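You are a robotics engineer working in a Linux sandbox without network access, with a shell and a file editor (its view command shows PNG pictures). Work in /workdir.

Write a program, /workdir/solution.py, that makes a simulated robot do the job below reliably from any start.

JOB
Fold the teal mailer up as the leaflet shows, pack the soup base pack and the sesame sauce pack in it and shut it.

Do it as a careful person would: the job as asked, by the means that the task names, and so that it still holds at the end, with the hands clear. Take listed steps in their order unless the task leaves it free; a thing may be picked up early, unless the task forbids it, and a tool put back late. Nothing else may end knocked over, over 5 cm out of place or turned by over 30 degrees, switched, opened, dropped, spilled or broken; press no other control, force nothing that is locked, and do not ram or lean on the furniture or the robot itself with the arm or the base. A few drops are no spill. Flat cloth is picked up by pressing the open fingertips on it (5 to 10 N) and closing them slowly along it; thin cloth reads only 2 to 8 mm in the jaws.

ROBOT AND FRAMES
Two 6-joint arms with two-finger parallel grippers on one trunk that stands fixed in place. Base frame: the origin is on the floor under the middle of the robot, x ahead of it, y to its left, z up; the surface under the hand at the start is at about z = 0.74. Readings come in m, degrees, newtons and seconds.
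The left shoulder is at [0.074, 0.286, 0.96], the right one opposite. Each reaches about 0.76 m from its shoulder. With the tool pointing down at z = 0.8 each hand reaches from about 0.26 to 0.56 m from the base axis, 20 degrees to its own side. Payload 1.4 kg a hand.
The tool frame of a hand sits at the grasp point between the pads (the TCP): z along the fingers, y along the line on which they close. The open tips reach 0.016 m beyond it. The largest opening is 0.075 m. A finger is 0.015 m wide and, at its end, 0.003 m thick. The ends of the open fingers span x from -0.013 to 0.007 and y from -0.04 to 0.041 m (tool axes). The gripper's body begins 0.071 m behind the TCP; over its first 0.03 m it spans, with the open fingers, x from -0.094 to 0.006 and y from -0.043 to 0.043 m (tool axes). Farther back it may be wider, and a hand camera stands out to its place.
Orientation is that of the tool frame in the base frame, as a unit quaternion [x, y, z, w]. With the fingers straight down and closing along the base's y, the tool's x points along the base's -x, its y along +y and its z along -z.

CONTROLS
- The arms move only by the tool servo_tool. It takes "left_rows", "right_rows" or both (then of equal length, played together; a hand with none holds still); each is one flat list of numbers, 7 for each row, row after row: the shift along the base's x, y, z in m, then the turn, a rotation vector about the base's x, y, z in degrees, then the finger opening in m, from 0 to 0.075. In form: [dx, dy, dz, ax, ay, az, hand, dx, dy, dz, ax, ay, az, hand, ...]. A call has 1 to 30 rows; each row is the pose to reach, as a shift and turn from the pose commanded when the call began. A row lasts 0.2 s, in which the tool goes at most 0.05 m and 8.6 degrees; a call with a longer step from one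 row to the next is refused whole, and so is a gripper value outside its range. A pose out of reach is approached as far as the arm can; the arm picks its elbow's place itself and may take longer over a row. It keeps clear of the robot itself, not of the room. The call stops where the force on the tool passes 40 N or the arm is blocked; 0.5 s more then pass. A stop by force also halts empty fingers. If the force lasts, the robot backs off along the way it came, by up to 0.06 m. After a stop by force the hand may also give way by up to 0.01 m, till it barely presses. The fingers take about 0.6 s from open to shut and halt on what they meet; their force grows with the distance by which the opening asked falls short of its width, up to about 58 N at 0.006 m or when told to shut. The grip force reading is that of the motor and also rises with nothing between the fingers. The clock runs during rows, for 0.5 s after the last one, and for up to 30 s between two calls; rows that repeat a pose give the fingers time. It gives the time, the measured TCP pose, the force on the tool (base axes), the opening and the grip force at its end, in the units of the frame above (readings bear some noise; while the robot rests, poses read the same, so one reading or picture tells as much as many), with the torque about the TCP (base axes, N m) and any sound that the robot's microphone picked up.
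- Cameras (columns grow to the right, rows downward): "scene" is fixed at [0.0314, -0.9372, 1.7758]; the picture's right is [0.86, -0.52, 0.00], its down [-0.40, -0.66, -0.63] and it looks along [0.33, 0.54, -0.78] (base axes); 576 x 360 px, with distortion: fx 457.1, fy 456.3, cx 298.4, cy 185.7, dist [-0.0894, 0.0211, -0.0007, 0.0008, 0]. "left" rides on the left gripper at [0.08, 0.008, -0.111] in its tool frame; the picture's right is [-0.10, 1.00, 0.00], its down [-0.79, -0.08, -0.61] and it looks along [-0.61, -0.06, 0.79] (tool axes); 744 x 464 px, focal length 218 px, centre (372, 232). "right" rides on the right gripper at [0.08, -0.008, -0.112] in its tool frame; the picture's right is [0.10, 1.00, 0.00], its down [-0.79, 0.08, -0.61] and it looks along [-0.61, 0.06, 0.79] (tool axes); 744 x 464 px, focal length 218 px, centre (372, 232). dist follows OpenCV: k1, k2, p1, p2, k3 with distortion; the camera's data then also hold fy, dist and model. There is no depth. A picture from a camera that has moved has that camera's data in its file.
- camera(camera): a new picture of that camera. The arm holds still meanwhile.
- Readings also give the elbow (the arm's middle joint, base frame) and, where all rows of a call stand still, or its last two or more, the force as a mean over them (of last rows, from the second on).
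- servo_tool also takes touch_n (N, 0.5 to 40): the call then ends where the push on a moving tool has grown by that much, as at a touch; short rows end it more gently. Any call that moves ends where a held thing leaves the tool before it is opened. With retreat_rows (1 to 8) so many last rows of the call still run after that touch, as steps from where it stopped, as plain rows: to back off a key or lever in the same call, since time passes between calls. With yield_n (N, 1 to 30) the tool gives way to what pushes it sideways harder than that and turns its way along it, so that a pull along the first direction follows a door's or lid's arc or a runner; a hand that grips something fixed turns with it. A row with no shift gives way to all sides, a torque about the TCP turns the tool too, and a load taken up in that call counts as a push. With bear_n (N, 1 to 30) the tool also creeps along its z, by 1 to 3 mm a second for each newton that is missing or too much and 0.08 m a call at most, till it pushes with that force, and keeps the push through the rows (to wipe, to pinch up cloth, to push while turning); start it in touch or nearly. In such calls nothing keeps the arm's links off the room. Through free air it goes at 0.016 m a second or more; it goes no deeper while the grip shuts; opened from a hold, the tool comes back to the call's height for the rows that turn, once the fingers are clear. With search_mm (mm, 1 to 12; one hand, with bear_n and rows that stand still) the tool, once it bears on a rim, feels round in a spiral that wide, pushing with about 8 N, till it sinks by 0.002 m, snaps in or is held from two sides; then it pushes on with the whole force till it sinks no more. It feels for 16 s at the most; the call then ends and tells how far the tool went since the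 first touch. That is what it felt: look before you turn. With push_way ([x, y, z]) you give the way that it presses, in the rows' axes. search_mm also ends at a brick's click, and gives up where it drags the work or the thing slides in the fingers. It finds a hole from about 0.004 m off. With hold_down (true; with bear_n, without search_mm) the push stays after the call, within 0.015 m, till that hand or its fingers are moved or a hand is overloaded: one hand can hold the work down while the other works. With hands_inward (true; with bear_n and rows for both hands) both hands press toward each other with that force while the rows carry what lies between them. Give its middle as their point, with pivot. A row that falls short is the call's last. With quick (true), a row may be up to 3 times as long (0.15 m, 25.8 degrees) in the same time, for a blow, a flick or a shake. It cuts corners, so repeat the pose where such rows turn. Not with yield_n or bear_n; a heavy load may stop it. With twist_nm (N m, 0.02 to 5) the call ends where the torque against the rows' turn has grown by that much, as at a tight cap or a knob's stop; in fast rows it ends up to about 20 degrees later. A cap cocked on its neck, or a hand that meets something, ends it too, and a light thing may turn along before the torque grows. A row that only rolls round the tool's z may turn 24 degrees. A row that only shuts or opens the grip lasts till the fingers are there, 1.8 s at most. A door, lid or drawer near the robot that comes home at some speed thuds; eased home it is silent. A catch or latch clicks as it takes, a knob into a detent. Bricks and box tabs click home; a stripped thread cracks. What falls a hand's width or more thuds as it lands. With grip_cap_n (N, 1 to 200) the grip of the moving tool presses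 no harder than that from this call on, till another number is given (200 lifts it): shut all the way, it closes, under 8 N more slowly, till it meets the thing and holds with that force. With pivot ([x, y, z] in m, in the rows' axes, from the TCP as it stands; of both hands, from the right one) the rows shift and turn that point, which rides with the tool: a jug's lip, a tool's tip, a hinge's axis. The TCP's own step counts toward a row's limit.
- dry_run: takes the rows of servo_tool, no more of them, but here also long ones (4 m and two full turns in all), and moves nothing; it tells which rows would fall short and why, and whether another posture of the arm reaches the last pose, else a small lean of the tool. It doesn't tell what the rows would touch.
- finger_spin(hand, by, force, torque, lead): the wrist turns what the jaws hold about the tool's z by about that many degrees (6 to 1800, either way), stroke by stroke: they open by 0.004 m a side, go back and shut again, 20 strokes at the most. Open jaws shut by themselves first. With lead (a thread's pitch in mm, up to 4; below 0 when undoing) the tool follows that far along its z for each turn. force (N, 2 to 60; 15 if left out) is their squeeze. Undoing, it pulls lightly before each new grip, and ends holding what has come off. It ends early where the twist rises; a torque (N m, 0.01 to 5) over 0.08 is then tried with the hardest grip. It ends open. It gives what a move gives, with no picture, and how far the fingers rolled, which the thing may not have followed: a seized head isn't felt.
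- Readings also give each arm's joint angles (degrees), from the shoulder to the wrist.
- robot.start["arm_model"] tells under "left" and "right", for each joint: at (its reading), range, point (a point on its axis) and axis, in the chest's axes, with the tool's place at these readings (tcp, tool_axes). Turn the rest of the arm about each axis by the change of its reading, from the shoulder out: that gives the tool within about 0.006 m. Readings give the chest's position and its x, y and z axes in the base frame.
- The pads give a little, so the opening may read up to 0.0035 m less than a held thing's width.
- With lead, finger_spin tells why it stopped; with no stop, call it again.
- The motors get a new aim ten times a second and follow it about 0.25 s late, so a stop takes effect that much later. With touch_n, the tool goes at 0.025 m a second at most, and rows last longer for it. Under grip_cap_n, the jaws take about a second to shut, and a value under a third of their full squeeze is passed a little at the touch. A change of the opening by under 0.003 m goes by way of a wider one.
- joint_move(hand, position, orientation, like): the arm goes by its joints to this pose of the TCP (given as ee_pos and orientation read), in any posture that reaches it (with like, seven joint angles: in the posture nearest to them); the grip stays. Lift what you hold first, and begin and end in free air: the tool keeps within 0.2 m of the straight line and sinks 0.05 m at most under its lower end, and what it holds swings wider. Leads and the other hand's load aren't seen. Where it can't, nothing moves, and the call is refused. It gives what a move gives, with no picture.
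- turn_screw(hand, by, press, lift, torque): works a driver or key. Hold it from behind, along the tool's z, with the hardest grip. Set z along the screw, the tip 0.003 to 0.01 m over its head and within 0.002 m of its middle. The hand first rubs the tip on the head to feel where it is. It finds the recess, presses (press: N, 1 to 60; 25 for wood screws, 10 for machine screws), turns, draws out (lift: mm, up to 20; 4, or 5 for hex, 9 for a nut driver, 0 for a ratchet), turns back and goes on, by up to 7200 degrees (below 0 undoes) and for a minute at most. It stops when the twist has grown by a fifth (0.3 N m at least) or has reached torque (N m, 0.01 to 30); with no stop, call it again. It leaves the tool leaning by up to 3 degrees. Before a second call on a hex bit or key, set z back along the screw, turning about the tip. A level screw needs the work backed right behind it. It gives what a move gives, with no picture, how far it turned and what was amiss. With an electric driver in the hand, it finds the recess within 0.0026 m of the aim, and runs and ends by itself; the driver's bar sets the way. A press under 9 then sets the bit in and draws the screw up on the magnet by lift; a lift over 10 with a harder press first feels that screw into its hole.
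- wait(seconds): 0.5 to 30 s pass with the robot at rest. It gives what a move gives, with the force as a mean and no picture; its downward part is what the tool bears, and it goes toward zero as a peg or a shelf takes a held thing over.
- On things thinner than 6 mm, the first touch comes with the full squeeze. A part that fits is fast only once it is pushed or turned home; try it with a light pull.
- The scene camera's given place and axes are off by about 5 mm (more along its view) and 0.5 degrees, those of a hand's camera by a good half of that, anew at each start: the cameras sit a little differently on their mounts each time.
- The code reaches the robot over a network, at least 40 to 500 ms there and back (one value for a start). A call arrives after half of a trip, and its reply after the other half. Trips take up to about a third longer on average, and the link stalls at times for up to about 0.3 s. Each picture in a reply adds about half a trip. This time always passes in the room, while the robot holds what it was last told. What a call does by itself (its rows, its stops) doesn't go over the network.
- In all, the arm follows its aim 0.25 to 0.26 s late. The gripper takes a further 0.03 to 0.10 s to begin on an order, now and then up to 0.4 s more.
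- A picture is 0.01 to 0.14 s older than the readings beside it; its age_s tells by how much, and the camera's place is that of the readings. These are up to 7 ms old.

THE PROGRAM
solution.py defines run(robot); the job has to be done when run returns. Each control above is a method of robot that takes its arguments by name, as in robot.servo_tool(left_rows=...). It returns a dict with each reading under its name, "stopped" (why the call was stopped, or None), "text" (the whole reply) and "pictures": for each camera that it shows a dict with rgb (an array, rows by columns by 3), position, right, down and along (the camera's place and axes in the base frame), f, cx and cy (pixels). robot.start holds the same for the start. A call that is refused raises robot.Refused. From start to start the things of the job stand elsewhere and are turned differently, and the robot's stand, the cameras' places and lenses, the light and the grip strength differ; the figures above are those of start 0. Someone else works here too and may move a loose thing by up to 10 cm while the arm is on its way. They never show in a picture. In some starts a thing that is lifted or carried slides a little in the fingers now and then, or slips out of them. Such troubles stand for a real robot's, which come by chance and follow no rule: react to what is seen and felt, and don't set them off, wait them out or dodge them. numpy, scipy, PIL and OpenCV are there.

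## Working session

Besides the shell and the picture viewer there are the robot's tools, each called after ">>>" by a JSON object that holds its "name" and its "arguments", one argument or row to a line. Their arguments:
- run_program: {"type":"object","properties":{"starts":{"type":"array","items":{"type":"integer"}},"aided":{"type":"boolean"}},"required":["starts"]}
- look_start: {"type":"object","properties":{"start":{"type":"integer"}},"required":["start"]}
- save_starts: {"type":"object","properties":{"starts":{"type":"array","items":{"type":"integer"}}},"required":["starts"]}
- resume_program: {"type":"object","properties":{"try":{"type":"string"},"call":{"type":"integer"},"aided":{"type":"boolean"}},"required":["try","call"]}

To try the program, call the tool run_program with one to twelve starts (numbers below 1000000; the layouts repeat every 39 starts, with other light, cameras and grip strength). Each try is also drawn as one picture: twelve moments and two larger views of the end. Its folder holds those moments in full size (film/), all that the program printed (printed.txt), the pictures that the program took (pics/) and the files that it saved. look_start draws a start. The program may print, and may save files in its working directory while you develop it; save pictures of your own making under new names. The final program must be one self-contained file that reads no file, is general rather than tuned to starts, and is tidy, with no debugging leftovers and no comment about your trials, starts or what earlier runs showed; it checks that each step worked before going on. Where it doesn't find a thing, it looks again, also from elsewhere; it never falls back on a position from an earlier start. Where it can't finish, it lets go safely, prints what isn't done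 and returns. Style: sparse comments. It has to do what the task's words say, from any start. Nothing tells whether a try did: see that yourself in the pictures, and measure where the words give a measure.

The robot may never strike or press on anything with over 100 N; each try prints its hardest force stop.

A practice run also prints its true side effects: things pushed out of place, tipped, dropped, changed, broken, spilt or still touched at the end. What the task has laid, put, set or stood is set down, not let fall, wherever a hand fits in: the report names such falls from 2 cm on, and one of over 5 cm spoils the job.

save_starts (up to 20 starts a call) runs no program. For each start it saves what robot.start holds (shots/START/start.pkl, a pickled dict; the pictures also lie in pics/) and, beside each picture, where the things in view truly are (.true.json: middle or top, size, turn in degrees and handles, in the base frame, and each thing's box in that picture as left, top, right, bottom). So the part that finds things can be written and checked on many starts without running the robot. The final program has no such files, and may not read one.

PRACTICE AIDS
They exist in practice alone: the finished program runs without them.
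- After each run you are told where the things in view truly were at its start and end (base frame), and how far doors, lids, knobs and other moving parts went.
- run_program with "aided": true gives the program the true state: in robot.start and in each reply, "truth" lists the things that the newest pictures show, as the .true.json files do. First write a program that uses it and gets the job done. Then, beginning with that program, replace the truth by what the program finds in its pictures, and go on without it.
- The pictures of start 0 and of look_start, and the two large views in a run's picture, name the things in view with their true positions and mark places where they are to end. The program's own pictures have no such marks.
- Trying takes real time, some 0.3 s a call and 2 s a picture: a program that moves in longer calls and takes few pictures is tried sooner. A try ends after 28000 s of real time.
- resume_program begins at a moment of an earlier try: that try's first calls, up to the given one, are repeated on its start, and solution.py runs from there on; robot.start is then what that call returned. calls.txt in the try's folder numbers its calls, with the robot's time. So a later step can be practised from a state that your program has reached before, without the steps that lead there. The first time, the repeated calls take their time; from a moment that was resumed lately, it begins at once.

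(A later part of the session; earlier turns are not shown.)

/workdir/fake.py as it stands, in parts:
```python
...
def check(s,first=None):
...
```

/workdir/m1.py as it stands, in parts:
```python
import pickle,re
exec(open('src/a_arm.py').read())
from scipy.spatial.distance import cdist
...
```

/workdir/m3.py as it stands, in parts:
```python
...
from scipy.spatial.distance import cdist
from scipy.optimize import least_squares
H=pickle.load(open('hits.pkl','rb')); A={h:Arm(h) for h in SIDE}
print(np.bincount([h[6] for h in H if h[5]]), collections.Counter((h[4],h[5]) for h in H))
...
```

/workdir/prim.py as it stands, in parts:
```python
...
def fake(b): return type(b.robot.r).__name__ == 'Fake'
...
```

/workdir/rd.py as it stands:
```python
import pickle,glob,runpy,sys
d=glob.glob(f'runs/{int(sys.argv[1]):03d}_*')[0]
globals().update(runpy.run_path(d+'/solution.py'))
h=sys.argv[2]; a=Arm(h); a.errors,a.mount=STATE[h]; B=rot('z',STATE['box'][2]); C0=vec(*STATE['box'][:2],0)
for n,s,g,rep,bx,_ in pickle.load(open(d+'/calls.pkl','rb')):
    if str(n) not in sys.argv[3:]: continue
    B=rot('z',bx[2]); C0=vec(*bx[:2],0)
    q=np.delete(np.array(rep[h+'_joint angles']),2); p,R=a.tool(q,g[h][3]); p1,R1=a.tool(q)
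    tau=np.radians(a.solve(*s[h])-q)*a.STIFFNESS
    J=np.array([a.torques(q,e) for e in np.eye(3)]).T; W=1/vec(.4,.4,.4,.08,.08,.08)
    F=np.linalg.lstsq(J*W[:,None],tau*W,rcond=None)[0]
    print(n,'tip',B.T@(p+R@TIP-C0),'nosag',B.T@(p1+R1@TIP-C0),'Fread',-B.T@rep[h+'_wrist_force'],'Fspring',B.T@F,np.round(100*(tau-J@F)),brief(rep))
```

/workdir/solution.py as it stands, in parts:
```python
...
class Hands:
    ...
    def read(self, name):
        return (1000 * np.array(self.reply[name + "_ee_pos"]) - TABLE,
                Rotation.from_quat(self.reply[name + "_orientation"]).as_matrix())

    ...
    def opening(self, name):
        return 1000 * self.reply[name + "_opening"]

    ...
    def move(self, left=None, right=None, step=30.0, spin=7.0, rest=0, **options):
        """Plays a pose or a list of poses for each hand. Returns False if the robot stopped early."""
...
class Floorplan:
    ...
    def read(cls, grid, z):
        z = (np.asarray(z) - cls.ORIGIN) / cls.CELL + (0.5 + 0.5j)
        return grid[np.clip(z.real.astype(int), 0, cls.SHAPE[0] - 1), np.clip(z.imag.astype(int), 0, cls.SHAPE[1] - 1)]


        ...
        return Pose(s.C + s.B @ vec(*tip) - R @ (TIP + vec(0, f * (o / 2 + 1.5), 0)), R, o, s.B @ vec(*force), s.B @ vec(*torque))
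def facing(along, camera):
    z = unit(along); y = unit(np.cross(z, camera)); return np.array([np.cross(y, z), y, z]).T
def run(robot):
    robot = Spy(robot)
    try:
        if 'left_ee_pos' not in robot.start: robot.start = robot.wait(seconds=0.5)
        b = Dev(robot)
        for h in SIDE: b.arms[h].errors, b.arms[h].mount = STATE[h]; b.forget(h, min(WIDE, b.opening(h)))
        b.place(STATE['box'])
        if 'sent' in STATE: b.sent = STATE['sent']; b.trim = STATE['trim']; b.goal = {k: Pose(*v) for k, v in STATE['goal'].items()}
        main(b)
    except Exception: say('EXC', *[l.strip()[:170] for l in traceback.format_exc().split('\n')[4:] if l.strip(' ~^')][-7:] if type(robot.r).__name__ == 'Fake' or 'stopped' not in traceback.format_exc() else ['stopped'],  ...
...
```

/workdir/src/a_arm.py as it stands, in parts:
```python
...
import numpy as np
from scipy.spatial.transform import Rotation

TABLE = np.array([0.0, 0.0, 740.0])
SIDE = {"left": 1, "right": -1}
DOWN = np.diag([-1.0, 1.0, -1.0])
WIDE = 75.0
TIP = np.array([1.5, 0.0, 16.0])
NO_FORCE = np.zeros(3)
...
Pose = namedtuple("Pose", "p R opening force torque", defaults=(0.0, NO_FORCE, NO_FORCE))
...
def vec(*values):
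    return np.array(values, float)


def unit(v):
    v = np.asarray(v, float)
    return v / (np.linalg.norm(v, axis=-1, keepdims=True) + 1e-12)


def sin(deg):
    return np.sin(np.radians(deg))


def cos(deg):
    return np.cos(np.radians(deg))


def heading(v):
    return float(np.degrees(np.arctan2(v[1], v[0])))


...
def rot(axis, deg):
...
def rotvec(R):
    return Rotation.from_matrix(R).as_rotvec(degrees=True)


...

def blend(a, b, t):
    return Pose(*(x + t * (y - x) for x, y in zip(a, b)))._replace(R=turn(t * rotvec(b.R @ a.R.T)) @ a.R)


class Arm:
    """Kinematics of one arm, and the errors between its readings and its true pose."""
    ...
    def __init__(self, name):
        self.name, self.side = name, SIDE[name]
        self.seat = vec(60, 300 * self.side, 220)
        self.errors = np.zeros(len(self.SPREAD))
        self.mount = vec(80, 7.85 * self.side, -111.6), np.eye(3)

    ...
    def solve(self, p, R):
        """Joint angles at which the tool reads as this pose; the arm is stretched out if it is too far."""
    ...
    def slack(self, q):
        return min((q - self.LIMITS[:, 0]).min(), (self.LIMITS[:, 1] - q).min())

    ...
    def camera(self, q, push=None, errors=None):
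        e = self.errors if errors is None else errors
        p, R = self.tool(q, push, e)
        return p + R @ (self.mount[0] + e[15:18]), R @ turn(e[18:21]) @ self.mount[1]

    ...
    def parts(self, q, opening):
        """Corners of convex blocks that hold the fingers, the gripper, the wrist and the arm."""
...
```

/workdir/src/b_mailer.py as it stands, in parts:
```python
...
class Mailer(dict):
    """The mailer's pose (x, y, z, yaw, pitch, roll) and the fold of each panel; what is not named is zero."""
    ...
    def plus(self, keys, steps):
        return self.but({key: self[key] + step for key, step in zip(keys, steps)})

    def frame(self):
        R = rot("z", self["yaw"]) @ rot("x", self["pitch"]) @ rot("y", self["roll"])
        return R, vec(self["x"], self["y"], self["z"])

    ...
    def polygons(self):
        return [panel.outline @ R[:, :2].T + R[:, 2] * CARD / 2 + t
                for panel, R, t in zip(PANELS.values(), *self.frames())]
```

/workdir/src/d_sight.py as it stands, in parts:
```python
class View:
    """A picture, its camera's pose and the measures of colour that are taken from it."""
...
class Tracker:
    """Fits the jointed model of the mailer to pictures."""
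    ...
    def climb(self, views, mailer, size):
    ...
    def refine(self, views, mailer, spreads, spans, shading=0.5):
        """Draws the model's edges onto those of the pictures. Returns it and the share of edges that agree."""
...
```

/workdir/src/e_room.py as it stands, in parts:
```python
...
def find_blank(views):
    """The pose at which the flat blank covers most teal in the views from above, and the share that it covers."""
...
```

```bash
cd /workdir && mkdir -p old2 && cp -r src dev.py prim.py mk.py fake.py solution.py old2/ && mv e[4-9].py m[1-4].py rd.py old2/ && python3 - <<'E'
s=open('src/a_arm.py').read()
s=s.replace("self.mount = vec(80, 7.85 * self.side, -111.6), np.eye(3)","""self.mount = vec(80, 7.85 * self.side, -111.6), rot("z", 180 + 5.65 * self.side) @ rot("y", 37.73) @ rot("z", -90)""")
s=s.replace('''def blend(a, b, t):''','''def facing(along, camera):
    """The tool's orientation with its fingers along one direction and its camera toward another."""
    z, y = unit(along), unit(np.cross(along, camera))
    return np.array([np.cross(y, z), y, z]).T


def tip_at(point, R, opening=0.0, force=NO_FORCE):
    return Pose(vec(*point) - R @ TIP, R, opening, vec(*force))


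def blend(a, b, t):''')
s=s.replace('''SIDE = {"left": 1, "right": -1}''','''SIDE = {"left": 1, "right": -1}
OTHER = {"left": "right", "right": "left"}''')
s=s.replace("from scipy.spatial.transform","from scipy.optimize import least_squares\nfrom scipy.spatial.transform")
open('src/a_arm.py','w').write(s)
E
cat > src/f_eyes.py <<'E'


class Eyes(Hands):
    """Takes pictures, and calibrates the arms on the flat blank."""

    def __init__(self, robot):
        super().__init__(robot)
        self.tracker, self.mailer = Tracker(), Mailer()
        self.rounds = []

    def view(self, name):
        picture = self.robot.camera(camera=name)["pictures"][name]
        if name in SIDE:
            pose = self.arms[name].camera(self.angles(name), self.goal[name][3:])
        else:
            pose = 1000 * vec(*picture["position"]) - TABLE, vec(*(picture[k] for k in ("right", "down", "along"))).T
        return View(picture, pose, [part for hand, arm in self.arms.items()
                                    for part in arm.parts(self.angles(hand), self.opening(hand))])

    def park(self, *names):
        self.move(**{name: tip_at((280, 420 * SIDE[name], 190), rot("z", -50 * SIDE[name]) @ DOWN, WIDE)
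                     for name in names})

    def survey(self):
        """Views of the whole table."""
        views = []
        for x, y, tilt in ((300, 150, 10), (400, 230, 32)):
            self.move(**{name: tip_at((x, y * s - 50, 270), rot("y", -tilt) @ DOWN, WIDE) for name, s in SIDE.items()},
                      rest=2)
            views += [self.view(name) for name in SIDE]
        self.park(*SIDE)
        return views + [self.view("scene")]

    def viewpoints(self, name, count):
        """Poses with very different wrist angles from which the hand's camera sees the blank."""
        arm, random = self.arms[name], np.random.default_rng(len(self.rounds))
        B, origin = self.mailer.frame()
        middle, far = origin + B @ (0, 45, 0), np.concatenate(self.mailer.polygons())[:, 0].max()
        poses, angles = [], []
        for _ in range(1500):
            tilt, lean, roll, distance = random.uniform((-30, -50, -105, 230), (60, 50, 105, 350))
            R = rot("z", heading(middle - arm.seat)) @ rot("y", -tilt) @ rot("x", lean) @ rot("z", roll) @ DOWN
            p = middle - R @ (distance * vec(-sin(17), 0, cos(17)) + arm.mount[0]) + random.uniform(-35, 35, 3)
            q = arm.solve(p, R)
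            if arm.slack(q) > 12:
                body = np.concatenate(arm.parts(q, WIDE)[:4] + [[arm.camera(q)[0]]])
                if body[:, 2].min() > 65 and 200 < body[:, 0].min() and body[:, 0].max() < far:
                    poses.append(Pose(p, R, WIDE))
                    angles.append(q * (1, 1, 1, 1, 1, 0.6))
        gaps, chosen = np.full(len(poses), np.inf), []
        for _ in range(min(count, len(poses))):
            chosen.append(gaps.argmax())
            gaps = np.minimum(gaps, np.linalg.norm(angles - angles[chosen[-1]], axis=1))
        return [poses[k] for k in sorted(chosen, key=lambda k: angles[k][5])]

    def sight_blank(self, name):
        """The pose of the hand's camera in the box frame, or None if the picture does not show it well."""
        view = self.view(name)
        guess = self.tracker.climb([view], self.mailer, 24)
        spreads = dict(x=30, y=30, z=20, yaw=8, pitch=5, roll=5)
        fit, agreement = self.tracker.refine([view], guess, spreads, (20, 14, 9, 6, 4, 2.5, 2.5), shading=0)
        B, origin = fit.frame()
        return (B.T @ (view.p - origin), B.T @ view.R) if agreement > 0.55 else None

    def adjust(self, rounds):
        """Fits the arms' errors and the blank's pose in each round to the sightings. Returns their misfits."""
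        size = len(Arm.SPREAD)

        def misfits(x):
            errors, rows = dict(zip(SIDE, x[:2 * size].reshape(2, -1) * Arm.SPREAD)), []
            for (blank, sightings), shift in zip(rounds, x[2 * size:].reshape(-1, 3) * (30, 30, 5)):
                self.mailer = blank.plus(("x", "y", "yaw"), shift)
                B, origin = self.mailer.frame()
                for name, q, (seen_p, seen_R) in sightings:
                    p, R = self.arms[name].camera(q, errors=errors[name])
                    rows.append(np.r_[p - origin - B @ seen_p + 150 * (R - B @ seen_R)[:, 2],
                                      4 * rotvec(R @ (B @ seen_R).T)])
            return np.array(rows)

        start = np.r_[np.ravel([arm.errors / Arm.SPREAD for arm in self.arms.values()]), np.zeros(3 * len(rounds))]
        x = least_squares(lambda x: np.r_[misfits(x).ravel() / 0.6, x], start, max_nfev=3, method="trf",
                          x_scale=100).x
        for arm, errors in zip(self.arms.values(), x[:2 * size].reshape(2, -1)):
            arm.errors = errors * Arm.SPREAD
        return np.linalg.norm(misfits(x), axis=1)

    def calibrate(self, count):
        blank, sightings = self.mailer, []
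        for name in SIDE:
            self.park(OTHER[name])
            for pose in self.viewpoints(name, count):
                self.move(**{name: pose}, rest=2)
                seen = self.sight_blank(name)
                if seen:
                    sightings.append((name, self.angles(name), seen))
            self.park(name)
        misfits = self.adjust(self.rounds + [(blank, sightings)])
        self.rounds.append((blank, sightings))
        return misfits
E
cat > dev.py <<'E'


import base64, pickle, traceback, zlib, time as _time
np.set_printoptions(suppress=True, precision=1, linewidth=200)
LOG, CALLS, SNAPS = [], [], []
def say(*a, **k): print(*a, **k, file=open('log.txt', 'a'))
class Spy:
    def __init__(s, robot): s.r = robot; s.start = robot.start; s.Refused = robot.Refused; s.last = robot.start; s.n = 0
    def __getattr__(s, name):
        def call(**kw):
            r = getattr(s.r, name)(**kw); s.n += 1
            if name == 'camera': LOG.append(['', kw['camera'], r, {k: v for k, v in s.last.items() if k != 'pictures'}, s.n])
            elif name != 'dry_run':
                s.last = r
                extra = [l for l in r['text'].split('\n') if not l.startswith(('time', 'left_', 'right_', 'chest', 'stops so far', 'left joints', 'right joints'))]
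                if extra: say('  !!', s.n, extra)
            return r
        return call
def run(robot):
    robot = Spy(robot)
    try:
        b = Eyes(robot)
        b.mailer, q = find_blank(b.survey()); say(b.mailer, q)
        say(b.calibrate(12)); say(b.mailer, *[a.errors for a in b.arms.values()], sep='\n')
        b.survey()
    except Exception: say('EXC', traceback.format_exc())
    finally: pickle.dump(LOG, open('log.pkl', 'wb')); pickle.dump(dict(errors={h: a.errors for h, a in b.arms.items()}, mailer=dict(b.mailer)), open('cal.pkl', 'wb'))
E
cat > mk.py <<'E'
import sys,glob
src=''.join(open(f).read() for f in sorted(glob.glob('src/*.py'))+['dev.py'])
open('solution.py','w').write(src+"\nSTATE = {}\n")
import fake; fake.check(int(sys.argv[1]))
E
time python3 mk.py 19; cat /tmp/fk/log.txt | tail -5 | cut -c1-200
```

```text
EXC Traceback (most recent call last):
  File "/workdir/solution.py", line 794, in run
    say(b.calibrate(12)); say(b.mailer, *[a.errors for a in b.arms.values()], sep='\n')
        ~~~~~~~~~~~^^^^
  File "/workdir/solution.py", line 768, in calibrate
    misfits = self.adjust(self.rounds + [(blank, sightings)])
  File "/workdir/solution.py", line 756, in adjust
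    return np.linalg.norm(misfits(x), axis=1)
           ~~~~~~~~~~~~~~^^^^^^^^^^^^^^^^^^^^
    return sqrt(add.reduce(s, axis=axis, keepdims=keepdims))
                ~~~~~~~~~~^^^^^^^^^^^^^^^^^^^^^^^^^^^^^^^^^
numpy.exceptions.AxisError: axis 1 is out of bounds for array of dimension 1


    return sqrt(add.reduce(s, axis=axis, keepdims=keepdims))
                ~~~~~~~~~~^^^^^^^^^^^^^^^^^^^^^^^^^^^^^^^^^
numpy.exceptions.AxisError: axis 1 is out of bounds for array of dimension 1

real	0m1.658s
user	0m1.716s
sys	0m0.107s
```

>>> {"name": "run_program", "arguments": {
  "starts": [19,17,6,27,30,33,14,26],
  "aided": true
}}

```text
start 19: the program ran to its end; ended at 111 s after 62 calls; force stops 0; side effects: none; picture: runs/070_start19/film.png
truly, at the start (base frame, m): teal mailer middle [0.492, -0.311, 0.741], turned -108.0 degrees; soup base pack middle [0.402, -0.041, 0.748], turned 55.0 degrees; teal mailer inside top [0.495, -0.312, 0.743], turned -108.0 degrees; sesame sauce pack middle [0.688, 0.005, 0.748], turned -2.0 degrees; teal mailer front wall middle [0.415, -0.287, 0.741], turned to 0.0 degrees (shut 90.0, open 0.0); teal mailer right front ear middle [0.383, -0.389, 0.741], turned to -0.0 degrees (shut 90.0, open 0.0); teal mailer left front ear middle [0.449, -0.185, 0.741], turned to -0.0 degrees (shut 90.0, open 0.0); teal mailer right outer wall middle [0.456, -0.424, 0.741], turned to -0.0 degrees (shut 90.0, open 0.0); teal mailer right wall top middle [0.446, -0.455, 0.741], turned to -0.0 degrees (shut 90.0, open 0.0); teal mailer left outer wall middle [0.528, -0.199, 0.741], turned to -0.0 degrees (shut 90.0, open 0.0); teal mailer right inner wall middle [0.436, -0.485, 0.741], turned to -0.0 degrees (shut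 90.0, open 0.0); teal mailer left wall top middle [0.538, -0.168, 0.741], turned to -0.0 degrees (shut 90.0, open 0.0); teal mailer back wall middle [0.569, -0.336, 0.741], turned to -0.0 degrees (shut 90.0, open 0.0); teal mailer right back ear middle [0.535, -0.438, 0.741], turned to 0.0 degrees (shut 90.0, open 0.0); teal mailer left inner wall middle [0.548, -0.137, 0.741], turned to -0.0 degrees (shut 90.0, open 0.0); teal mailer left back ear middle [0.6, -0.233, 0.741], turned to 0.0 degrees (shut 90.0, open 0.0)
truly, at the end (base frame, m): teal mailer middle [0.492, -0.311, 0.741], turned -108.0 degrees; soup base pack middle [0.402, -0.041, 0.748], turned 55.0 degrees; teal mailer inside top [0.495, -0.312, 0.743], turned -108.0 degrees; sesame sauce pack middle [0.688, 0.005, 0.748], turned -2.0 degrees; teal mailer right front ear middle [0.383, -0.389, 0.741], turned to -0.0 degrees (shut 90.0, open 0.0); teal mailer right wall top middle [0.446, -0.455, 0.741], turned to -0.0 degrees (shut 90.0, open 0.0); teal mailer right inner wall middle [0.436, -0.485, 0.741], turned to -0.0 degrees (shut 90.0, open 0.0); teal mailer right outer wall middle [0.456, -0.424, 0.741], turned to -0.0 degrees (shut 90.0, open 0.0); teal mailer front wall middle [0.415, -0.287, 0.741], turned to 0.0 degrees (shut 90.0, open 0.0); teal mailer right back ear middle [0.535, -0.438, 0.741], turned to 0.0 degrees (shut 90.0, open 0.0); teal mailer left front ear middle [0.449, -0.185, 0.741], turned to -0.0 degrees (shut 90.0, open 0.0); teal mailer back wall middle [0.569, -0.336, 0.741], turned to -0.0 degrees (shut 90.0, open 0.0); teal mailer left outer wall middle [0.528, -0.199, 0.741], turned to -0.0 degrees (shut 90.0, open 0.0); teal mailer right lid wing middle [0.615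, -0.454, 0.741], turned to 0.0 degrees (shut 90.0, open 0.0); teal mailer left wall top middle [0.538, -0.168, 0.741], turned to -0.0 degrees (shut 90.0, open 0.0); teal mailer lid middle [0.644, -0.36, 0.741], turned to -0.0 degrees (shut 90.0, open 0.0)
truly, parts that move: teal mailer front wall turns from 90 (shut) to 0 (open) degrees: 0 at the start, 0 to 0 on the way, 0 at the end; teal mailer right front ear turns from 90 (shut) to 0 (open) degrees: -0 at the start, -0 to -0 on the way, -0 at the end; teal mailer left front ear turns from 90 (shut) to 0 (open) degrees: -0 at the start, -0 to -0 on the way, -0 at the end; teal mailer right outer wall turns from 90 (shut) to 0 (open) degrees: -0 at the start, -0 to -0 on the way, -0 at the end; teal mailer right wall top turns from 90 (shut) to 0 (open) degrees: -0 at the start, -0 to -0 on the way, -0 at the end; teal mailer left outer wall turns from 90 (shut) to 0 (open) degrees: -0 at the start, -0 to -0 on the way, -0 at the end; teal mailer right inner wall turns from 90 (shut) to 0 (open) degrees: -0 at the start, -0 to -0 on the way, -0 at the end; teal mailer left wall top turns from 90 (shut) to 0 (open) degrees: -0 at the start, -0 to -0 on the way, -0 at the end

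start 17: the program ran to its end; ended at 103 s after 68 calls; force stops 0; side effects: none; picture: runs/070_start17/film.png
truly, at the start (base frame, m): teal mailer middle [0.346, -0.146, 0.741], turned -32.0 degrees; soup base pack middle [0.252, 0.226, 0.748], turned -80.0 degrees; teal mailer inside top [0.348, -0.143, 0.743], turned -32.0 degrees; sesame sauce pack middle [0.424, 0.203, 0.748], turned 108.0 degrees; teal mailer left outer wall middle [0.246, -0.084, 0.741], turned to -0.0 degrees (shut 90.0, open 0.0); teal mailer front wall middle [0.304, -0.215, 0.741], turned to 0.0 degrees (shut 90.0, open 0.0); teal mailer left front ear middle [0.213, -0.157, 0.741], turned to -0.0 degrees (shut 90.0, open 0.0); teal mailer back wall middle [0.389, -0.077, 0.741], turned to -0.0 degrees (shut 90.0, open 0.0); teal mailer left wall top middle [0.218, -0.066, 0.741], turned to -0.0 degrees (shut 90.0, open 0.0); teal mailer left back ear middle [0.297, -0.022, 0.741], turned to 0.0 degrees (shut 90.0, open 0.0); teal mailer left inner wall middle [0.191, -0.049, 0.741], turned to -0.0 degrees (shut 90.0, open 0.0); teal mailer right outer wall middle [0.446, -0.209, 0.741], turned to -0.0 degrees (shut 90.0, open 0.0); teal mailer right front ear middle [0.395, -0.27, 0.741], turned to -0.0 degrees (shut 90.0, open 0.0); teal mailer right back ear middle [0.48, -0.135, 0.741], turned to 0.0 degrees (shut 90.0, open 0.0); teal mailer lid middle [0.431, -0.01, 0.741], turned to -0.0 degrees (shut 90.0, open 0.0); teal mailer left lid wing middle [0.348, 0.042, 0.741], turned to 0.0 degrees (shut 90.0, open 0.0)
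truly, at the end (base frame, m): teal mailer middle [0.346, -0.146, 0.741], turned -32.0 degrees; soup base pack middle [0.252, 0.226, 0.748], turned -80.0 degrees; teal mailer inside top [0.348, -0.143, 0.743], turned -32.0 degrees; sesame sauce pack middle [0.424, 0.203, 0.748], turned 108.0 degrees; teal mailer right front ear middle [0.395, -0.27, 0.741], turned to -0.0 degrees (shut 90.0, open 0.0); teal mailer front wall middle [0.304, -0.215, 0.741], turned to 0.0 degrees (shut 90.0, open 0.0); red t-shirt middle [0.34, -0.658, 0.766], its own corners (two of the hem, then the upper outer ends) [[0.285, -0.681, 0.746], [0.311, -0.634, 0.742], [0.35, -0.692, 0.741], [0.339, -0.512, 0.747]], the middle of its top edge [0.38, -0.62, 0.742], 20% lying open; teal mailer right outer wall middle [0.446, -0.209, 0.741], turned to -0.0 degrees (shut 90.0, open 0.0); teal mailer left front ear middle [0.213, -0.157, 0.741], turned to -0.0 degrees (shut 90.0, open 0.0); teal mailer right wall top middle [0.474, -0.226, 0.741], turned to -0.0 degrees (shut 90.0, open 0.0); teal mailer right inner wall middle [0.501, -0.243, 0.741], turned to -0.0 degrees (shut 90.0, open 0.0); teal mailer left outer wall middle [0.246, -0.084, 0.741], turned to -0.0 degrees (shut 90.0, open 0.0); teal mailer right back ear middle [0.48, -0.135, 0.741], turned to 0.0 degrees (shut 90.0, open 0.0); teal mailer back wall middle [0.389, -0.077, 0.741], turned to -0.0 degrees (shut 90.0, open 0.0); teal mailer left wall top middle [0.218, -0.066, 0.741], turned to -0.0 degrees (shut 90.0, open 0.0); teal mailer left inner wall middle [0.191, -0.049, 0.741], turned to -0.0 degrees (shut 90.0, open 0.0)
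truly, parts that move: teal mailer left outer wall turns from 90 (shut) to 0 (open) degrees: -0 at the start, -0 to -0 on the way, -0 at the end; teal mailer front wall turns from 90 (shut) to 0 (open) degrees: 0 at the start, 0 to 0 on the way, 0 at the end; teal mailer left front ear turns from 90 (shut) to 0 (open) degrees: -0 at the start, -0 to -0 on the way, -0 at the end; teal mailer back wall turns from 90 (shut) to 0 (open) degrees: -0 at the start, -0 to -0 on the way, -0 at the end; teal mailer left wall top turns from 90 (shut) to 0 (open) degrees: -0 at the start, -0 to -0 on the way, -0 at the end; teal mailer left back ear turns from 90 (shut) to 0 (open) degrees: 0 at the start, 0 to 0 on the way, 0 at the end; teal mailer left inner wall turns from 90 (shut) to 0 (open) degrees: -0 at the start, -0 to -0 on the way, -0 at the end; teal mailer right outer wall turns from 90 (shut) to 0 (open) degrees: -0 at the start, -0 to -0 on the way, -0 at the end

start 6: the program ran to its end; ended at 36 s after 25 calls; force stops 0; side effects: none; picture: runs/070_start6/film.png
truly, at the start (base frame, m): teal mailer middle [0.313, -0.185, 0.741], turned -74.0 degrees; soup base pack middle [0.422, 0.045, 0.748], turned 79.0 degrees; teal mailer inside top [0.317, -0.183, 0.743], turned -74.0 degrees; sesame sauce pack middle [0.531, 0.128, 0.748], turned 175.0 degrees; teal mailer right outer wall middle [0.346, -0.298, 0.741], turned to -0.0 degrees (shut 90.0, open 0.0); teal mailer back wall middle [0.391, -0.162, 0.741], turned to -0.0 degrees (shut 90.0, open 0.0); teal mailer front wall middle [0.236, -0.207, 0.741], turned to 0.0 degrees (shut 90.0, open 0.0); teal mailer right back ear middle [0.42, -0.265, 0.741], turned to 0.0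 degrees (shut 90.0, open 0.0); teal mailer right front ear middle [0.267, -0.31, 0.741], turned to -0.0 degrees (shut 90.0, open 0.0); teal mailer right wall top middle [0.355, -0.329, 0.741], turned to -0.0 degrees (shut 90.0, open 0.0); teal mailer right inner wall middle [0.364, -0.36, 0.741], turned to -0.0 degrees (shut 90.0, open 0.0); teal mailer left outer wall middle [0.28, -0.071, 0.741], turned to -0.0 degrees (shut 90.0, open 0.0); teal mailer lid middle [0.467, -0.14, 0.741], turned to -0.0 degrees (shut 90.0, open 0.0); teal mailer right lid wing middle [0.495, -0.234, 0.741], turned to 0.0 degrees (shut 90.0, open 0.0); teal mailer left back ear middle [0.36, -0.059, 0.741], turned to 0.0 degrees (shut 90.0, open 0.0); teal mailer left front ear middle [0.207, -0.104, 0.741], turned to -0.0 degrees (shut 90.0, open 0.0)
truly, at the end (base frame, m): teal mailer middle [0.313, -0.185, 0.741], turned -74.0 degrees; soup base pack middle [0.422, 0.045, 0.748], turned 79.0 degrees; teal mailer inside top [0.317, -0.183, 0.743], turned -74.0 degrees; sesame sauce pack middle [0.531, 0.128, 0.748], turned 175.0 degrees; teal mailer back wall middle [0.391, -0.162, 0.741], turned to -0.0 degrees (shut 90.0, open 0.0); teal mailer left back ear middle [0.36, -0.059, 0.741], turned to 0.0 degrees (shut 90.0, open 0.0); teal mailer left outer wall middle [0.28, -0.071, 0.741], turned to -0.0 degrees (shut 90.0, open 0.0); teal mailer front wall middle [0.236, -0.207, 0.741], turned to 0.0 degrees (shut 90.0, open 0.0); teal mailer lid middle [0.467, -0.14, 0.741], turned to -0.0 degrees (shut 90.0, open 0.0); teal mailer right back ear middle [0.42, -0.265, 0.741], turned to 0.0 degrees (shut 90.0, open 0.0); teal mailer right outer wall middle [0.346, -0.298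, 0.741], turned to -0.0 degrees (shut 90.0, open 0.0); teal mailer left front ear middle [0.207, -0.104, 0.741], turned to -0.0 degrees (shut 90.0, open 0.0); teal mailer left lid wing middle [0.44, -0.045, 0.741], turned to 0.0 degrees (shut 90.0, open 0.0); teal mailer right front ear middle [0.267, -0.31, 0.741], turned to -0.0 degrees (shut 90.0, open 0.0); teal mailer right inner wall middle [0.364, -0.36, 0.741], turned to -0.0 degrees (shut 90.0, open 0.0); teal mailer left inner wall middle [0.262, -0.009, 0.741], turned to -0.0 degrees (shut 90.0, open 0.0)
truly, parts that move: teal mailer right outer wall turns from 90 (shut) to 0 (open) degrees: -0 at the start, -0 to -0 on the way, -0 at the end; teal mailer back wall turns from 90 (shut) to 0 (open) degrees: -0 at the start, -0 to -0 on the way, -0 at the end; teal mailer front wall turns from 90 (shut) to 0 (open) degrees: 0 at the start, 0 to 0 on the way, 0 at the end; teal mailer right back ear turns from 90 (shut) to 0 (open) degrees: 0 at the start, 0 to 0 on the way, 0 at the end; teal mailer right front ear turns from 90 (shut) to 0 (open) degrees: -0 at the start, -0 to -0 on the way, -0 at the end; teal mailer right wall top turns from 90 (shut) to 0 (open) degrees: -0 at the start, -0 to -0 on the way, -0 at the end; teal mailer right inner wall turns from 90 (shut) to 0 (open) degrees: -0 at the start, -0 to -0 on the way, -0 at the end; teal mailer left outer wall turns from 90 (shut) to 0 (open) degrees: -0 at the start, -0 to -0 on the way, -0 at the end

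start 27: the program ran to its end; ended at 120 s after 68 calls; force stops 0; side effects: none; picture: runs/070_start27/film.png
truly, at the start (base frame, m): teal mailer middle [0.444, -0.275, 0.741], turned -93.0 degrees; soup base pack middle [0.353, 0.013, 0.748], turned 18.0 degrees; teal mailer inside top [0.448, -0.275, 0.743], turned -93.0 degrees; sesame sauce pack middle [0.55, 0.011, 0.748], turned 158.0 degrees; teal mailer front wall middle [0.364, -0.271, 0.741], turned to 0.0 degrees (shut 90.0, open 0.0); teal mailer left front ear middle [0.37, -0.164, 0.741], turned to -0.0 degrees (shut 90.0, open 0.0); teal mailer right front ear middle [0.36, -0.378, 0.741], turned to -0.0 degrees (shut 90.0, open 0.0); teal mailer left outer wall middle [0.45, -0.157, 0.741], turned to -0.0 degrees (shut 90.0, open 0.0); teal mailer left wall top middle [0.452, -0.124, 0.741], turned to -0.0 degrees (shut 90.0, open 0.0); teal mailer right outer wall middle [0.439, -0.393, 0.741], turned to -0.0 degrees (shut 90.0, open 0.0); teal mailer left inner wall middle [0.453, -0.092, 0.741], turned to -0.0 degrees (shut 90.0, open 0.0); teal mailer right wall top middle [0.437, -0.426, 0.741], turned to -0.0 degrees (shut 90.0, open 0.0); teal mailer back wall middle [0.525, -0.279, 0.741], turned to -0.0 degrees (shut 90.0, open 0.0); teal mailer left back ear middle [0.529, -0.171, 0.741], turned to 0.0 degrees (shut 90.0, open 0.0); teal mailer right inner wall middle [0.436, -0.457, 0.741], turned to -0.0 degrees (shut 90.0, open 0.0); teal mailer right back ear middle [0.519, -0.386, 0.741], turned to 0.0 degrees (shut 90.0, open 0.0)
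truly, at the end (base frame, m): teal mailer middle [0.444, -0.275, 0.741], turned -93.0 degrees; soup base pack middle [0.353, 0.013, 0.748], turned 18.0 degrees; teal mailer inside top [0.448, -0.275, 0.743], turned -93.0 degrees; sesame sauce pack middle [0.55, 0.011, 0.748], turned 158.0 degrees; teal mailer right front ear middle [0.36, -0.378, 0.741], turned to -0.0 degrees (shut 90.0, open 0.0); teal mailer right wall top middle [0.437, -0.426, 0.741], turned to -0.0 degrees (shut 90.0, open 0.0); teal mailer right outer wall middle [0.439, -0.393, 0.741], turned to -0.0 degrees (shut 90.0, open 0.0); teal mailer right inner wall middle [0.436, -0.457, 0.741], turned to -0.0 degrees (shut 90.0, open 0.0); teal mailer front wall middle [0.364, -0.271, 0.741], turned to 0.0 degrees (shut 90.0, open 0.0); teal mailer right back ear middle [0.519, -0.386, 0.741], turned to 0.0 degrees (shut 90.0, open 0.0); teal mailer left front ear middle [0.37, -0.164, 0.741], turned to -0.0 degrees (shut 90.0, open 0.0); teal mailer back wall middle [0.525, -0.279, 0.741], turned to -0.0 degrees (shut 90.0, open 0.0); teal mailer left outer wall middle [0.45, -0.157, 0.741], turned to -0.0 degrees (shut 90.0, open 0.0); teal mailer right lid wing middle [0.6, -0.381, 0.741], turned to 0.0 degrees (shut 90.0, open 0.0); teal mailer left wall top middle [0.452, -0.124, 0.741], turned to -0.0 degrees (shut 90.0, open 0.0); teal mailer left back ear middle [0.529, -0.171, 0.741], turned to 0.0 degrees (shut 90.0, open 0.0)
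truly, parts that move: teal mailer front wall turns from 90 (shut) to 0 (open) degrees: 0 at the start, 0 to 0 on the way, 0 at the end; teal mailer left front ear turns from 90 (shut) to 0 (open) degrees: -0 at the start, -0 to -0 on the way, -0 at the end; teal mailer right front ear turns from 90 (shut) to 0 (open) degrees: -0 at the start, -0 to -0 on the way, -0 at the end; teal mailer left outer wall turns from 90 (shut) to 0 (open) degrees: -0 at the start, -0 to -0 on the way, -0 at the end; teal mailer left wall top turns from 90 (shut) to 0 (open) degrees: -0 at the start, -0 to -0 on the way, -0 at the end; teal mailer right outer wall turns from 90 (shut) to 0 (open) degrees: -0 at the start, -0 to -0 on the way, -0 at the end; teal mailer left inner wall turns from 90 (shut) to 0 (open) degrees: -0 at the start, -0 to -0 on the way, -0 at the end; teal mailer right wall top turns from 90 (shut) to 0 (open) degrees: -0 at the start, -0 to -0 on the way, -0 at the end

start 30: the program ran to its end; ended at 104 s after 68 calls; force stops 0; side effects: none; picture: runs/070_start30/film.png
truly, at the start (base frame, m): teal mailer middle [0.445, -0.256, 0.741], turned 170.0 degrees; soup base pack middle [0.394, 0.013, 0.748], turned -96.0 degrees; teal mailer inside top [0.444, -0.26, 0.743], turned 170.0 degrees; sesame sauce pack middle [0.579, -0.03, 0.748], turned 103.0 degrees; teal mailer right back ear middle [0.325, -0.316, 0.741], turned to 0.0 degrees (shut 90.0, open 0.0); teal mailer back wall middle [0.431, -0.336, 0.741], turned to -0.0 degrees (shut 90.0, open 0.0); teal mailer right lid wing middle [0.32, -0.397, 0.741], turned to 0.0 degrees (shut 90.0, open 0.0); teal mailer right outer wall middle [0.329, -0.236, 0.741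], turned to -0.0 degrees (shut 90.0, open 0.0); teal mailer lid middle [0.417, -0.414, 0.741], turned to -0.0 degrees (shut 90.0, open 0.0); teal mailer right wall top middle [0.296, -0.23, 0.741], turned to -0.0 degrees (shut 90.0, open 0.0); teal mailer right inner wall middle [0.265, -0.224, 0.741], turned to -0.0 degrees (shut 90.0, open 0.0); teal mailer right front ear middle [0.353, -0.159, 0.741], turned to -0.0 degrees (shut 90.0, open 0.0); teal mailer tuck flap middle [0.404, -0.489, 0.741], turned to -0.0 degrees (shut 90.0, open 0.0); teal mailer front wall middle [0.459, -0.177, 0.741], turned to 0.0 degrees (shut 90.0, open 0.0); teal mailer left back ear middle [0.537, -0.353, 0.741], turned to 0.0 degrees (shut 90.0, open 0.0); teal mailer left lid wing middle [0.514, -0.432, 0.741], turned to 0.0 degrees (shut 90.0, open 0.0)
truly, at the end (base frame, m): teal mailer middle [0.445, -0.256, 0.741], turned 170.0 degrees; soup base pack middle [0.394, 0.013, 0.748], turned -96.0 degrees; teal mailer inside top [0.444, -0.26, 0.743], turned 170.0 degrees; sesame sauce pack middle [0.579, -0.03, 0.748], turned 103.0 degrees; teal mailer right lid wing middle [0.32, -0.397, 0.741], turned to 0.0 degrees (shut 90.0, open 0.0); teal mailer right back ear middle [0.325, -0.316, 0.741], turned to 0.0 degrees (shut 90.0, open 0.0); teal mailer lid middle [0.417, -0.414, 0.741], turned to -0.0 degrees (shut 90.0, open 0.0); teal mailer tuck flap middle [0.404, -0.489, 0.741], turned to -0.0 degrees (shut 90.0, open 0.0); teal mailer back wall middle [0.431, -0.336, 0.741], turned to -0.0 degrees (shut 90.0, open 0.0); teal mailer right outer wall middle [0.329, -0.236, 0.741], turned to -0.0 degrees (shut 90.0, open 0.0); teal mailer right wall top middle [0.296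, -0.23, 0.741], turned to -0.0 degrees (shut 90.0, open 0.0); teal mailer right inner wall middle [0.265, -0.224, 0.741], turned to -0.0 degrees (shut 90.0, open 0.0); teal mailer left lid wing middle [0.514, -0.432, 0.741], turned to 0.0 degrees (shut 90.0, open 0.0); teal mailer left back ear middle [0.537, -0.353, 0.741], turned to 0.0 degrees (shut 90.0, open 0.0); teal mailer right front ear middle [0.353, -0.159, 0.741], turned to -0.0 degrees (shut 90.0, open 0.0); teal mailer front wall middle [0.459, -0.177, 0.741], turned to 0.0 degrees (shut 90.0, open 0.0)
truly, parts that move: teal mailer right back ear turns from 90 (shut) to 0 (open) degrees: 0 at the start, 0 to 0 on the way, 0 at the end; teal mailer back wall turns from 90 (shut) to 0 (open) degrees: -0 at the start, -0 to -0 on the way, -0 at the end; teal mailer right lid wing turns from 90 (shut) to 0 (open) degrees: 0 at the start, 0 to 0 on the way, 0 at the end; teal mailer right outer wall turns from 90 (shut) to 0 (open) degrees: -0 at the start, -0 to -0 on the way, -0 at the end; teal mailer lid turns from 90 (shut) to 0 (open) degrees: -0 at the start, -0 to -0 on the way, -0 at the end; teal mailer right wall top turns from 90 (shut) to 0 (open) degrees: -0 at the start, -0 to -0 on the way, -0 at the end; teal mailer right inner wall turns from 90 (shut) to 0 (open) degrees: -0 at the start, -0 to -0 on the way, -0 at the end; teal mailer right front ear turns from 90 (shut) to 0 (open) degrees: -0 at the start, -0 to -0 on the way, -0 at the end

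start 33: the program ran to its end; ended at 96 s after 68 calls; force stops 0; side effects: none; picture: runs/070_start33/film.png
truly, at the start (base frame, m): teal mailer middle [0.262, -0.098, 0.741], turned -123.0 degrees; soup base pack middle [0.263, 0.189, 0.748], turned -10.0 degrees; teal mailer inside top [0.265, -0.1, 0.743], turned -123.0 degrees; sesame sauce pack middle [0.471, 0.162, 0.748], turned -120.0 degrees; teal mailer back wall middle [0.33, -0.142, 0.741], turned to -0.0 degrees (shut 90.0, open 0.0); teal mailer lid middle [0.397, -0.185, 0.741], turned to -0.0 degrees (shut 90.0, open 0.0); teal mailer right back ear middle [0.271, -0.232, 0.741], turned to 0.0 degrees (shut 90.0, open 0.0); teal mailer left back ear middle [0.387, -0.051, 0.741], turned to 0.0 degrees (shut 90.0, open 0.0); teal mailer right outer wall middle [0.198, -0.198, 0.741], turned to -0.0 degrees (shut 90.0, open 0.0); teal mailer left outer wall middle [0.326, 0.001, 0.741], turned to -0.0 degrees (shut 90.0, open 0.0); teal mailer right lid wing middle [0.344, -0.268, 0.741], turned to 0.0 degrees (shut 90.0, open 0.0); teal mailer front wall middle [0.194, -0.055, 0.741], turned to 0.0 degrees (shut 90.0, open 0.0); teal mailer left lid wing middle [0.45, -0.102, 0.741], turned to 0.0 degrees (shut 90.0, open 0.0); teal mailer right wall top middle [0.181, -0.225, 0.741], turned to -0.0 degrees (shut 90.0, open 0.0); teal mailer left wall top middle [0.343, 0.029, 0.741], turned to -0.0 degrees (shut 90.0, open 0.0); teal mailer right front ear middle [0.137, -0.146, 0.741], turned to -0.0 degrees (shut 90.0, open 0.0)
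truly, at the end (base frame, m): teal mailer middle [0.262, -0.098, 0.741], turned -123.0 degrees; soup base pack middle [0.263, 0.189, 0.748], turned -10.0 degrees; teal mailer inside top [0.265, -0.1, 0.743], turned -123.0 degrees; sesame sauce pack middle [0.471, 0.162, 0.748], turned -120.0 degrees; teal mailer right lid wing middle [0.344, -0.268, 0.741], turned to 0.0 degrees (shut 90.0, open 0.0); teal mailer right back ear middle [0.271, -0.232, 0.741], turned to 0.0 degrees (shut 90.0, open 0.0); teal mailer right inner wall middle [0.163, -0.252, 0.741], turned to -0.0 degrees (shut 90.0, open 0.0); teal mailer right wall top middle [0.181, -0.225, 0.741], turned to -0.0 degrees (shut 90.0, open 0.0); teal mailer right outer wall middle [0.198, -0.198, 0.741], turned to -0.0 degrees (shut 90.0, open 0.0); teal mailer tuck flap middle [0.461, -0.226, 0.741], turned to -0.0 degrees (shut 90.0, open 0.0); teal mailer lid middle [0.397, -0.185, 0.741], turned to -0.0 degrees (shut 90.0, open 0.0); teal mailer back wall middle [0.33, -0.142, 0.741], turned to -0.0 degrees (shut 90.0, open 0.0); red t-shirt middle [0.34, -0.708, 0.766], its own corners (two of the hem, then the upper outer ends) [[0.285, -0.731, 0.746], [0.311, -0.684, 0.742], [0.35, -0.742, 0.741], [0.339, -0.562, 0.747]], the middle of its top edge [0.38, -0.67, 0.742], 20% lying open; teal mailer right front ear middle [0.137, -0.146, 0.741], turned to -0.0 degrees (shut 90.0, open 0.0); teal mailer left lid wing middle [0.45, -0.102, 0.741], turned to 0.0 degrees (shut 90.0, open 0.0); teal mailer front wall middle [0.194, -0.055, 0.741], turned to 0.0 degrees (shut 90.0, open 0.0)
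truly, parts that move: teal mailer back wall turns from 90 (shut) to 0 (open) degrees: -0 at the start, -0 to -0 on the way, -0 at the end; teal mailer lid turns from 90 (shut) to 0 (open) degrees: -0 at the start, -0 to -0 on the way, -0 at the end; teal mailer right back ear turns from 90 (shut) to 0 (open) degrees: 0 at the start, 0 to 0 on the way, 0 at the end; teal mailer left back ear turns from 90 (shut) to 0 (open) degrees: 0 at the start, 0 to 0 on the way, 0 at the end; teal mailer right outer wall turns from 90 (shut) to 0 (open) degrees: -0 at the start, -0 to -0 on the way, -0 at the end; teal mailer left outer wall turns from 90 (shut) to 0 (open) degrees: -0 at the start, -0 to -0 on the way, -0 at the end; teal mailer right lid wing turns from 90 (shut) to 0 (open) degrees: 0 at the start, 0 to 0 on the way, 0 at the end; teal mailer front wall turns from 90 (shut) to 0 (open) degrees: 0 at the start, 0 to 0 on the way, 0 at the end

start 14: the program ran to its end; ended at 124 s after 68 calls; force stops 0; side effects: none; picture: runs/070_start14/film.png
truly, at the start (base frame, m): teal mailer middle [0.342, -0.126, 0.741], turned -67.0 degrees; soup base pack middle [0.349, 0.14, 0.748], turned -9.0 degrees; teal mailer inside top [0.345, -0.124, 0.743], turned -67.0 degrees; sesame sauce pack middle [0.649, 0.102, 0.748], turned 94.0 degrees; teal mailer front wall middle [0.267, -0.157, 0.741], turned to 0.0 degrees (shut 90.0, open 0.0); teal mailer left inner wall middle [0.271, 0.042, 0.741], turned to -0.0 degrees (shut 90.0, open 0.0); teal mailer left front ear middle [0.227, -0.058, 0.741], turned to -0.0 degrees (shut 90.0, open 0.0); teal mailer back wall middle [0.416, -0.094, 0.741], turned to -0.0 degrees (shut 90.0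, open 0.0); teal mailer left outer wall middle [0.296, -0.017, 0.741], turned to -0.0 degrees (shut 90.0, open 0.0); teal mailer left back ear middle [0.373, 0.004, 0.741], turned to 0.0 degrees (shut 90.0, open 0.0); teal mailer left lid wing middle [0.451, 0.027, 0.741], turned to 0.0 degrees (shut 90.0, open 0.0); teal mailer right front ear middle [0.31, -0.256, 0.741], turned to -0.0 degrees (shut 90.0, open 0.0); teal mailer left wall top middle [0.283, 0.013, 0.741], turned to -0.0 degrees (shut 90.0, open 0.0); teal mailer right outer wall middle [0.387, -0.235, 0.741], turned to -0.0 degrees (shut 90.0, open 0.0); teal mailer right back ear middle [0.457, -0.194, 0.741], turned to 0.0 degrees (shut 90.0, open 0.0); teal mailer right wall top middle [0.4, -0.265, 0.741], turned to -0.0 degrees (shut 90.0, open 0.0)
truly, at the end (base frame, m): teal mailer middle [0.342, -0.126, 0.741], turned -67.0 degrees; teal mailer inside top [0.345, -0.124, 0.743], turned -67.0 degrees; sesame sauce pack middle [0.649, 0.102, 0.748], turned 94.0 degrees; teal mailer right front ear middle [0.31, -0.256, 0.741], turned to -0.0 degrees (shut 90.0, open 0.0); teal mailer right inner wall middle [0.413, -0.294, 0.741], turned to -0.0 degrees (shut 90.0, open 0.0); teal mailer right wall top middle [0.4, -0.265, 0.741], turned to -0.0 degrees (shut 90.0, open 0.0); teal mailer right outer wall middle [0.387, -0.235, 0.741], turned to -0.0 degrees (shut 90.0, open 0.0); teal mailer front wall middle [0.267, -0.157, 0.741], turned to 0.0 degrees (shut 90.0, open 0.0); teal mailer right back ear middle [0.457, -0.194, 0.741], turned to 0.0 degrees (shut 90.0, open 0.0); teal mailer back wall middle [0.416, -0.094, 0.741], turned to -0.0 degrees (shut 90.0, open 0.0); teal mailer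 right lid wing middle [0.528, -0.154, 0.741], turned to 0.0 degrees (shut 90.0, open 0.0); red t-shirt middle [0.44, -0.758, 0.766], its own corners (two of the hem, then the upper outer ends) [[0.385, -0.781, 0.746], [0.411, -0.734, 0.742], [0.45, -0.792, 0.741], [0.439, -0.612, 0.747]], the middle of its top edge [0.48, -0.72, 0.742], 20% lying open; teal mailer left front ear middle [0.227, -0.058, 0.741], turned to -0.0 degrees (shut 90.0, open 0.0); teal mailer left inner wall middle [0.271, 0.042, 0.741], turned to -0.0 degrees (shut 90.0, open 0.0); teal mailer left outer wall middle [0.296, -0.017, 0.741], turned to -0.0 degrees (shut 90.0, open 0.0)
truly, parts that move: teal mailer front wall turns from 90 (shut) to 0 (open) degrees: 0 at the start, 0 to 0 on the way, 0 at the end; teal mailer left inner wall turns from 90 (shut) to 0 (open) degrees: -0 at the start, -0 to -0 on the way, -0 at the end; teal mailer left front ear turns from 90 (shut) to 0 (open) degrees: -0 at the start, -0 to -0 on the way, -0 at the end; teal mailer back wall turns from 90 (shut) to 0 (open) degrees: -0 at the start, -0 to -0 on the way, -0 at the end; teal mailer left outer wall turns from 90 (shut) to 0 (open) degrees: -0 at the start, -0 to -0 on the way, -0 at the end; teal mailer left back ear turns from 90 (shut) to 0 (open) degrees: 0 at the start, 0 to 0 on the way, 0 at the end; teal mailer left lid wing turns from 90 (shut) to 0 (open) degrees: 0 at the start, 0 to 0 on the way, 0 at the end; teal mailer right front ear turns from 90 (shut) to 0 (open) degrees: -0 at the start, -0 to -0 on the way, -0 at the end

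start 26: the program ran to its end; ended at 108 s after 68 calls; force stops 0; side effects: none; picture: runs/070_start26/film.png
truly, at the start (base frame, m): teal mailer middle [0.329, -0.124, 0.741], turned -90.0 degrees; soup base pack middle [0.205, 0.155, 0.748], turned -46.0 degrees; teal mailer inside top [0.333, -0.124, 0.743], turned -90.0 degrees; sesame sauce pack middle [0.463, 0.152, 0.748], turned 119.0 degrees; teal mailer front wall middle [0.248, -0.125, 0.741], turned to 0.0 degrees (shut 90.0, open 0.0); teal mailer back wall middle [0.41, -0.124, 0.741], turned to -0.0 degrees (shut 90.0, open 0.0); teal mailer right outer wall middle [0.33, -0.242, 0.741], turned to -0.0 degrees (shut 90.0, open 0.0); teal mailer right front ear middle [0.25, -0.233, 0.741], turned to -0.0 degrees (shut 90.0, open 0.0); teal mailer left outer wall middle [0.328, -0.006, 0.741], turned to -0.0 degrees (shut 90.0, open 0.0); teal mailer left front ear middle [0.248, -0.018, 0.741], turned to -0.0 degrees (shut 90.0, open 0.0); teal mailer right back ear middle [0.409, -0.231, 0.741], turned to 0.0 degrees (shut 90.0, open 0.0); teal mailer right wall top middle [0.33, -0.275, 0.741], turned to -0.0 degrees (shut 90.0, open 0.0); teal mailer left back ear middle [0.407, -0.016, 0.741], turned to 0.0 degrees (shut 90.0, open 0.0); teal mailer left wall top middle [0.328, 0.026, 0.741], turned to -0.0 degrees (shut 90.0, open 0.0); teal mailer right inner wall middle [0.33, -0.307, 0.741], turned to -0.0 degrees (shut 90.0, open 0.0); teal mailer lid middle [0.489, -0.123, 0.741], turned to -0.0 degrees (shut 90.0, open 0.0)
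truly, at the end (base frame, m): teal mailer middle [0.329, -0.124, 0.741], turned -90.0 degrees; soup base pack middle [0.205, 0.155, 0.748], turned -46.0 degrees; teal mailer inside top [0.333, -0.124, 0.743], turned -90.0 degrees; sesame sauce pack middle [0.463, 0.152, 0.748], turned 119.0 degrees; teal mailer right inner wall middle [0.33, -0.307, 0.741], turned to -0.0 degrees (shut 90.0, open 0.0); teal mailer right wall top middle [0.33, -0.275, 0.741], turned to -0.0 degrees (shut 90.0, open 0.0); teal mailer right outer wall middle [0.33, -0.242, 0.741], turned to -0.0 degrees (shut 90.0, open 0.0); teal mailer right front ear middle [0.25, -0.233, 0.741], turned to -0.0 degrees (shut 90.0, open 0.0); teal mailer right back ear middle [0.409, -0.231, 0.741], turned to 0.0 degrees (shut 90.0, open 0.0); red t-shirt middle [0.34, -0.708, 0.766], its own corners (two of the hem, then the upper outer ends) [[0.285, -0.731, 0.746], [0.311, -0.684, 0.742], [0.35, -0.742, 0.741], [0.339, -0.562, 0.747]], the middle of its top edge [0.38, -0.67, 0.742], 20% lying open; teal mailer right lid wing middle [0.49, -0.222, 0.741], turned to 0.0 degrees (shut 90.0, open 0.0); teal mailer front wall middle [0.248, -0.125, 0.741], turned to 0.0 degrees (shut 90.0, open 0.0); teal mailer back wall middle [0.41, -0.124, 0.741], turned to -0.0 degrees (shut 90.0, open 0.0); teal mailer left inner wall middle [0.327, 0.058, 0.741], turned to -0.0 degrees (shut 90.0, open 0.0); teal mailer lid middle [0.489, -0.123, 0.741], turned to -0.0 degrees (shut 90.0, open 0.0); teal mailer left wall top middle [0.328, 0.026, 0.741], turned to -0.0 degrees (shut 90.0, open 0.0)
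truly, parts that move: teal mailer front wall turns from 90 (shut) to 0 (open) degrees: 0 at the start, 0 to 0 on the way, 0 at the end; teal mailer back wall turns from 90 (shut) to 0 (open) degrees: -0 at the start, -0 to -0 on the way, -0 at the end; teal mailer right outer wall turns from 90 (shut) to 0 (open) degrees: -0 at the start, -0 to -0 on the way, -0 at the end; teal mailer right front ear turns from 90 (shut) to 0 (open) degrees: -0 at the start, -0 to -0 on the way, -0 at the end; teal mailer left outer wall turns from 90 (shut) to 0 (open) degrees: -0 at the start, -0 to -0 on the way, -0 at the end; teal mailer left front ear turns from 90 (shut) to 0 (open) degrees: -0 at the start, -0 to -0 on the way, -0 at the end; teal mailer right back ear turns from 90 (shut) to 0 (open) degrees: 0 at the start, 0 to 0 on the way, 0 at the end; teal mailer right wall top turns from 90 (shut) to 0 (open) degrees: -0 at the start, -0 to -0 on the way, -0 at the end
```

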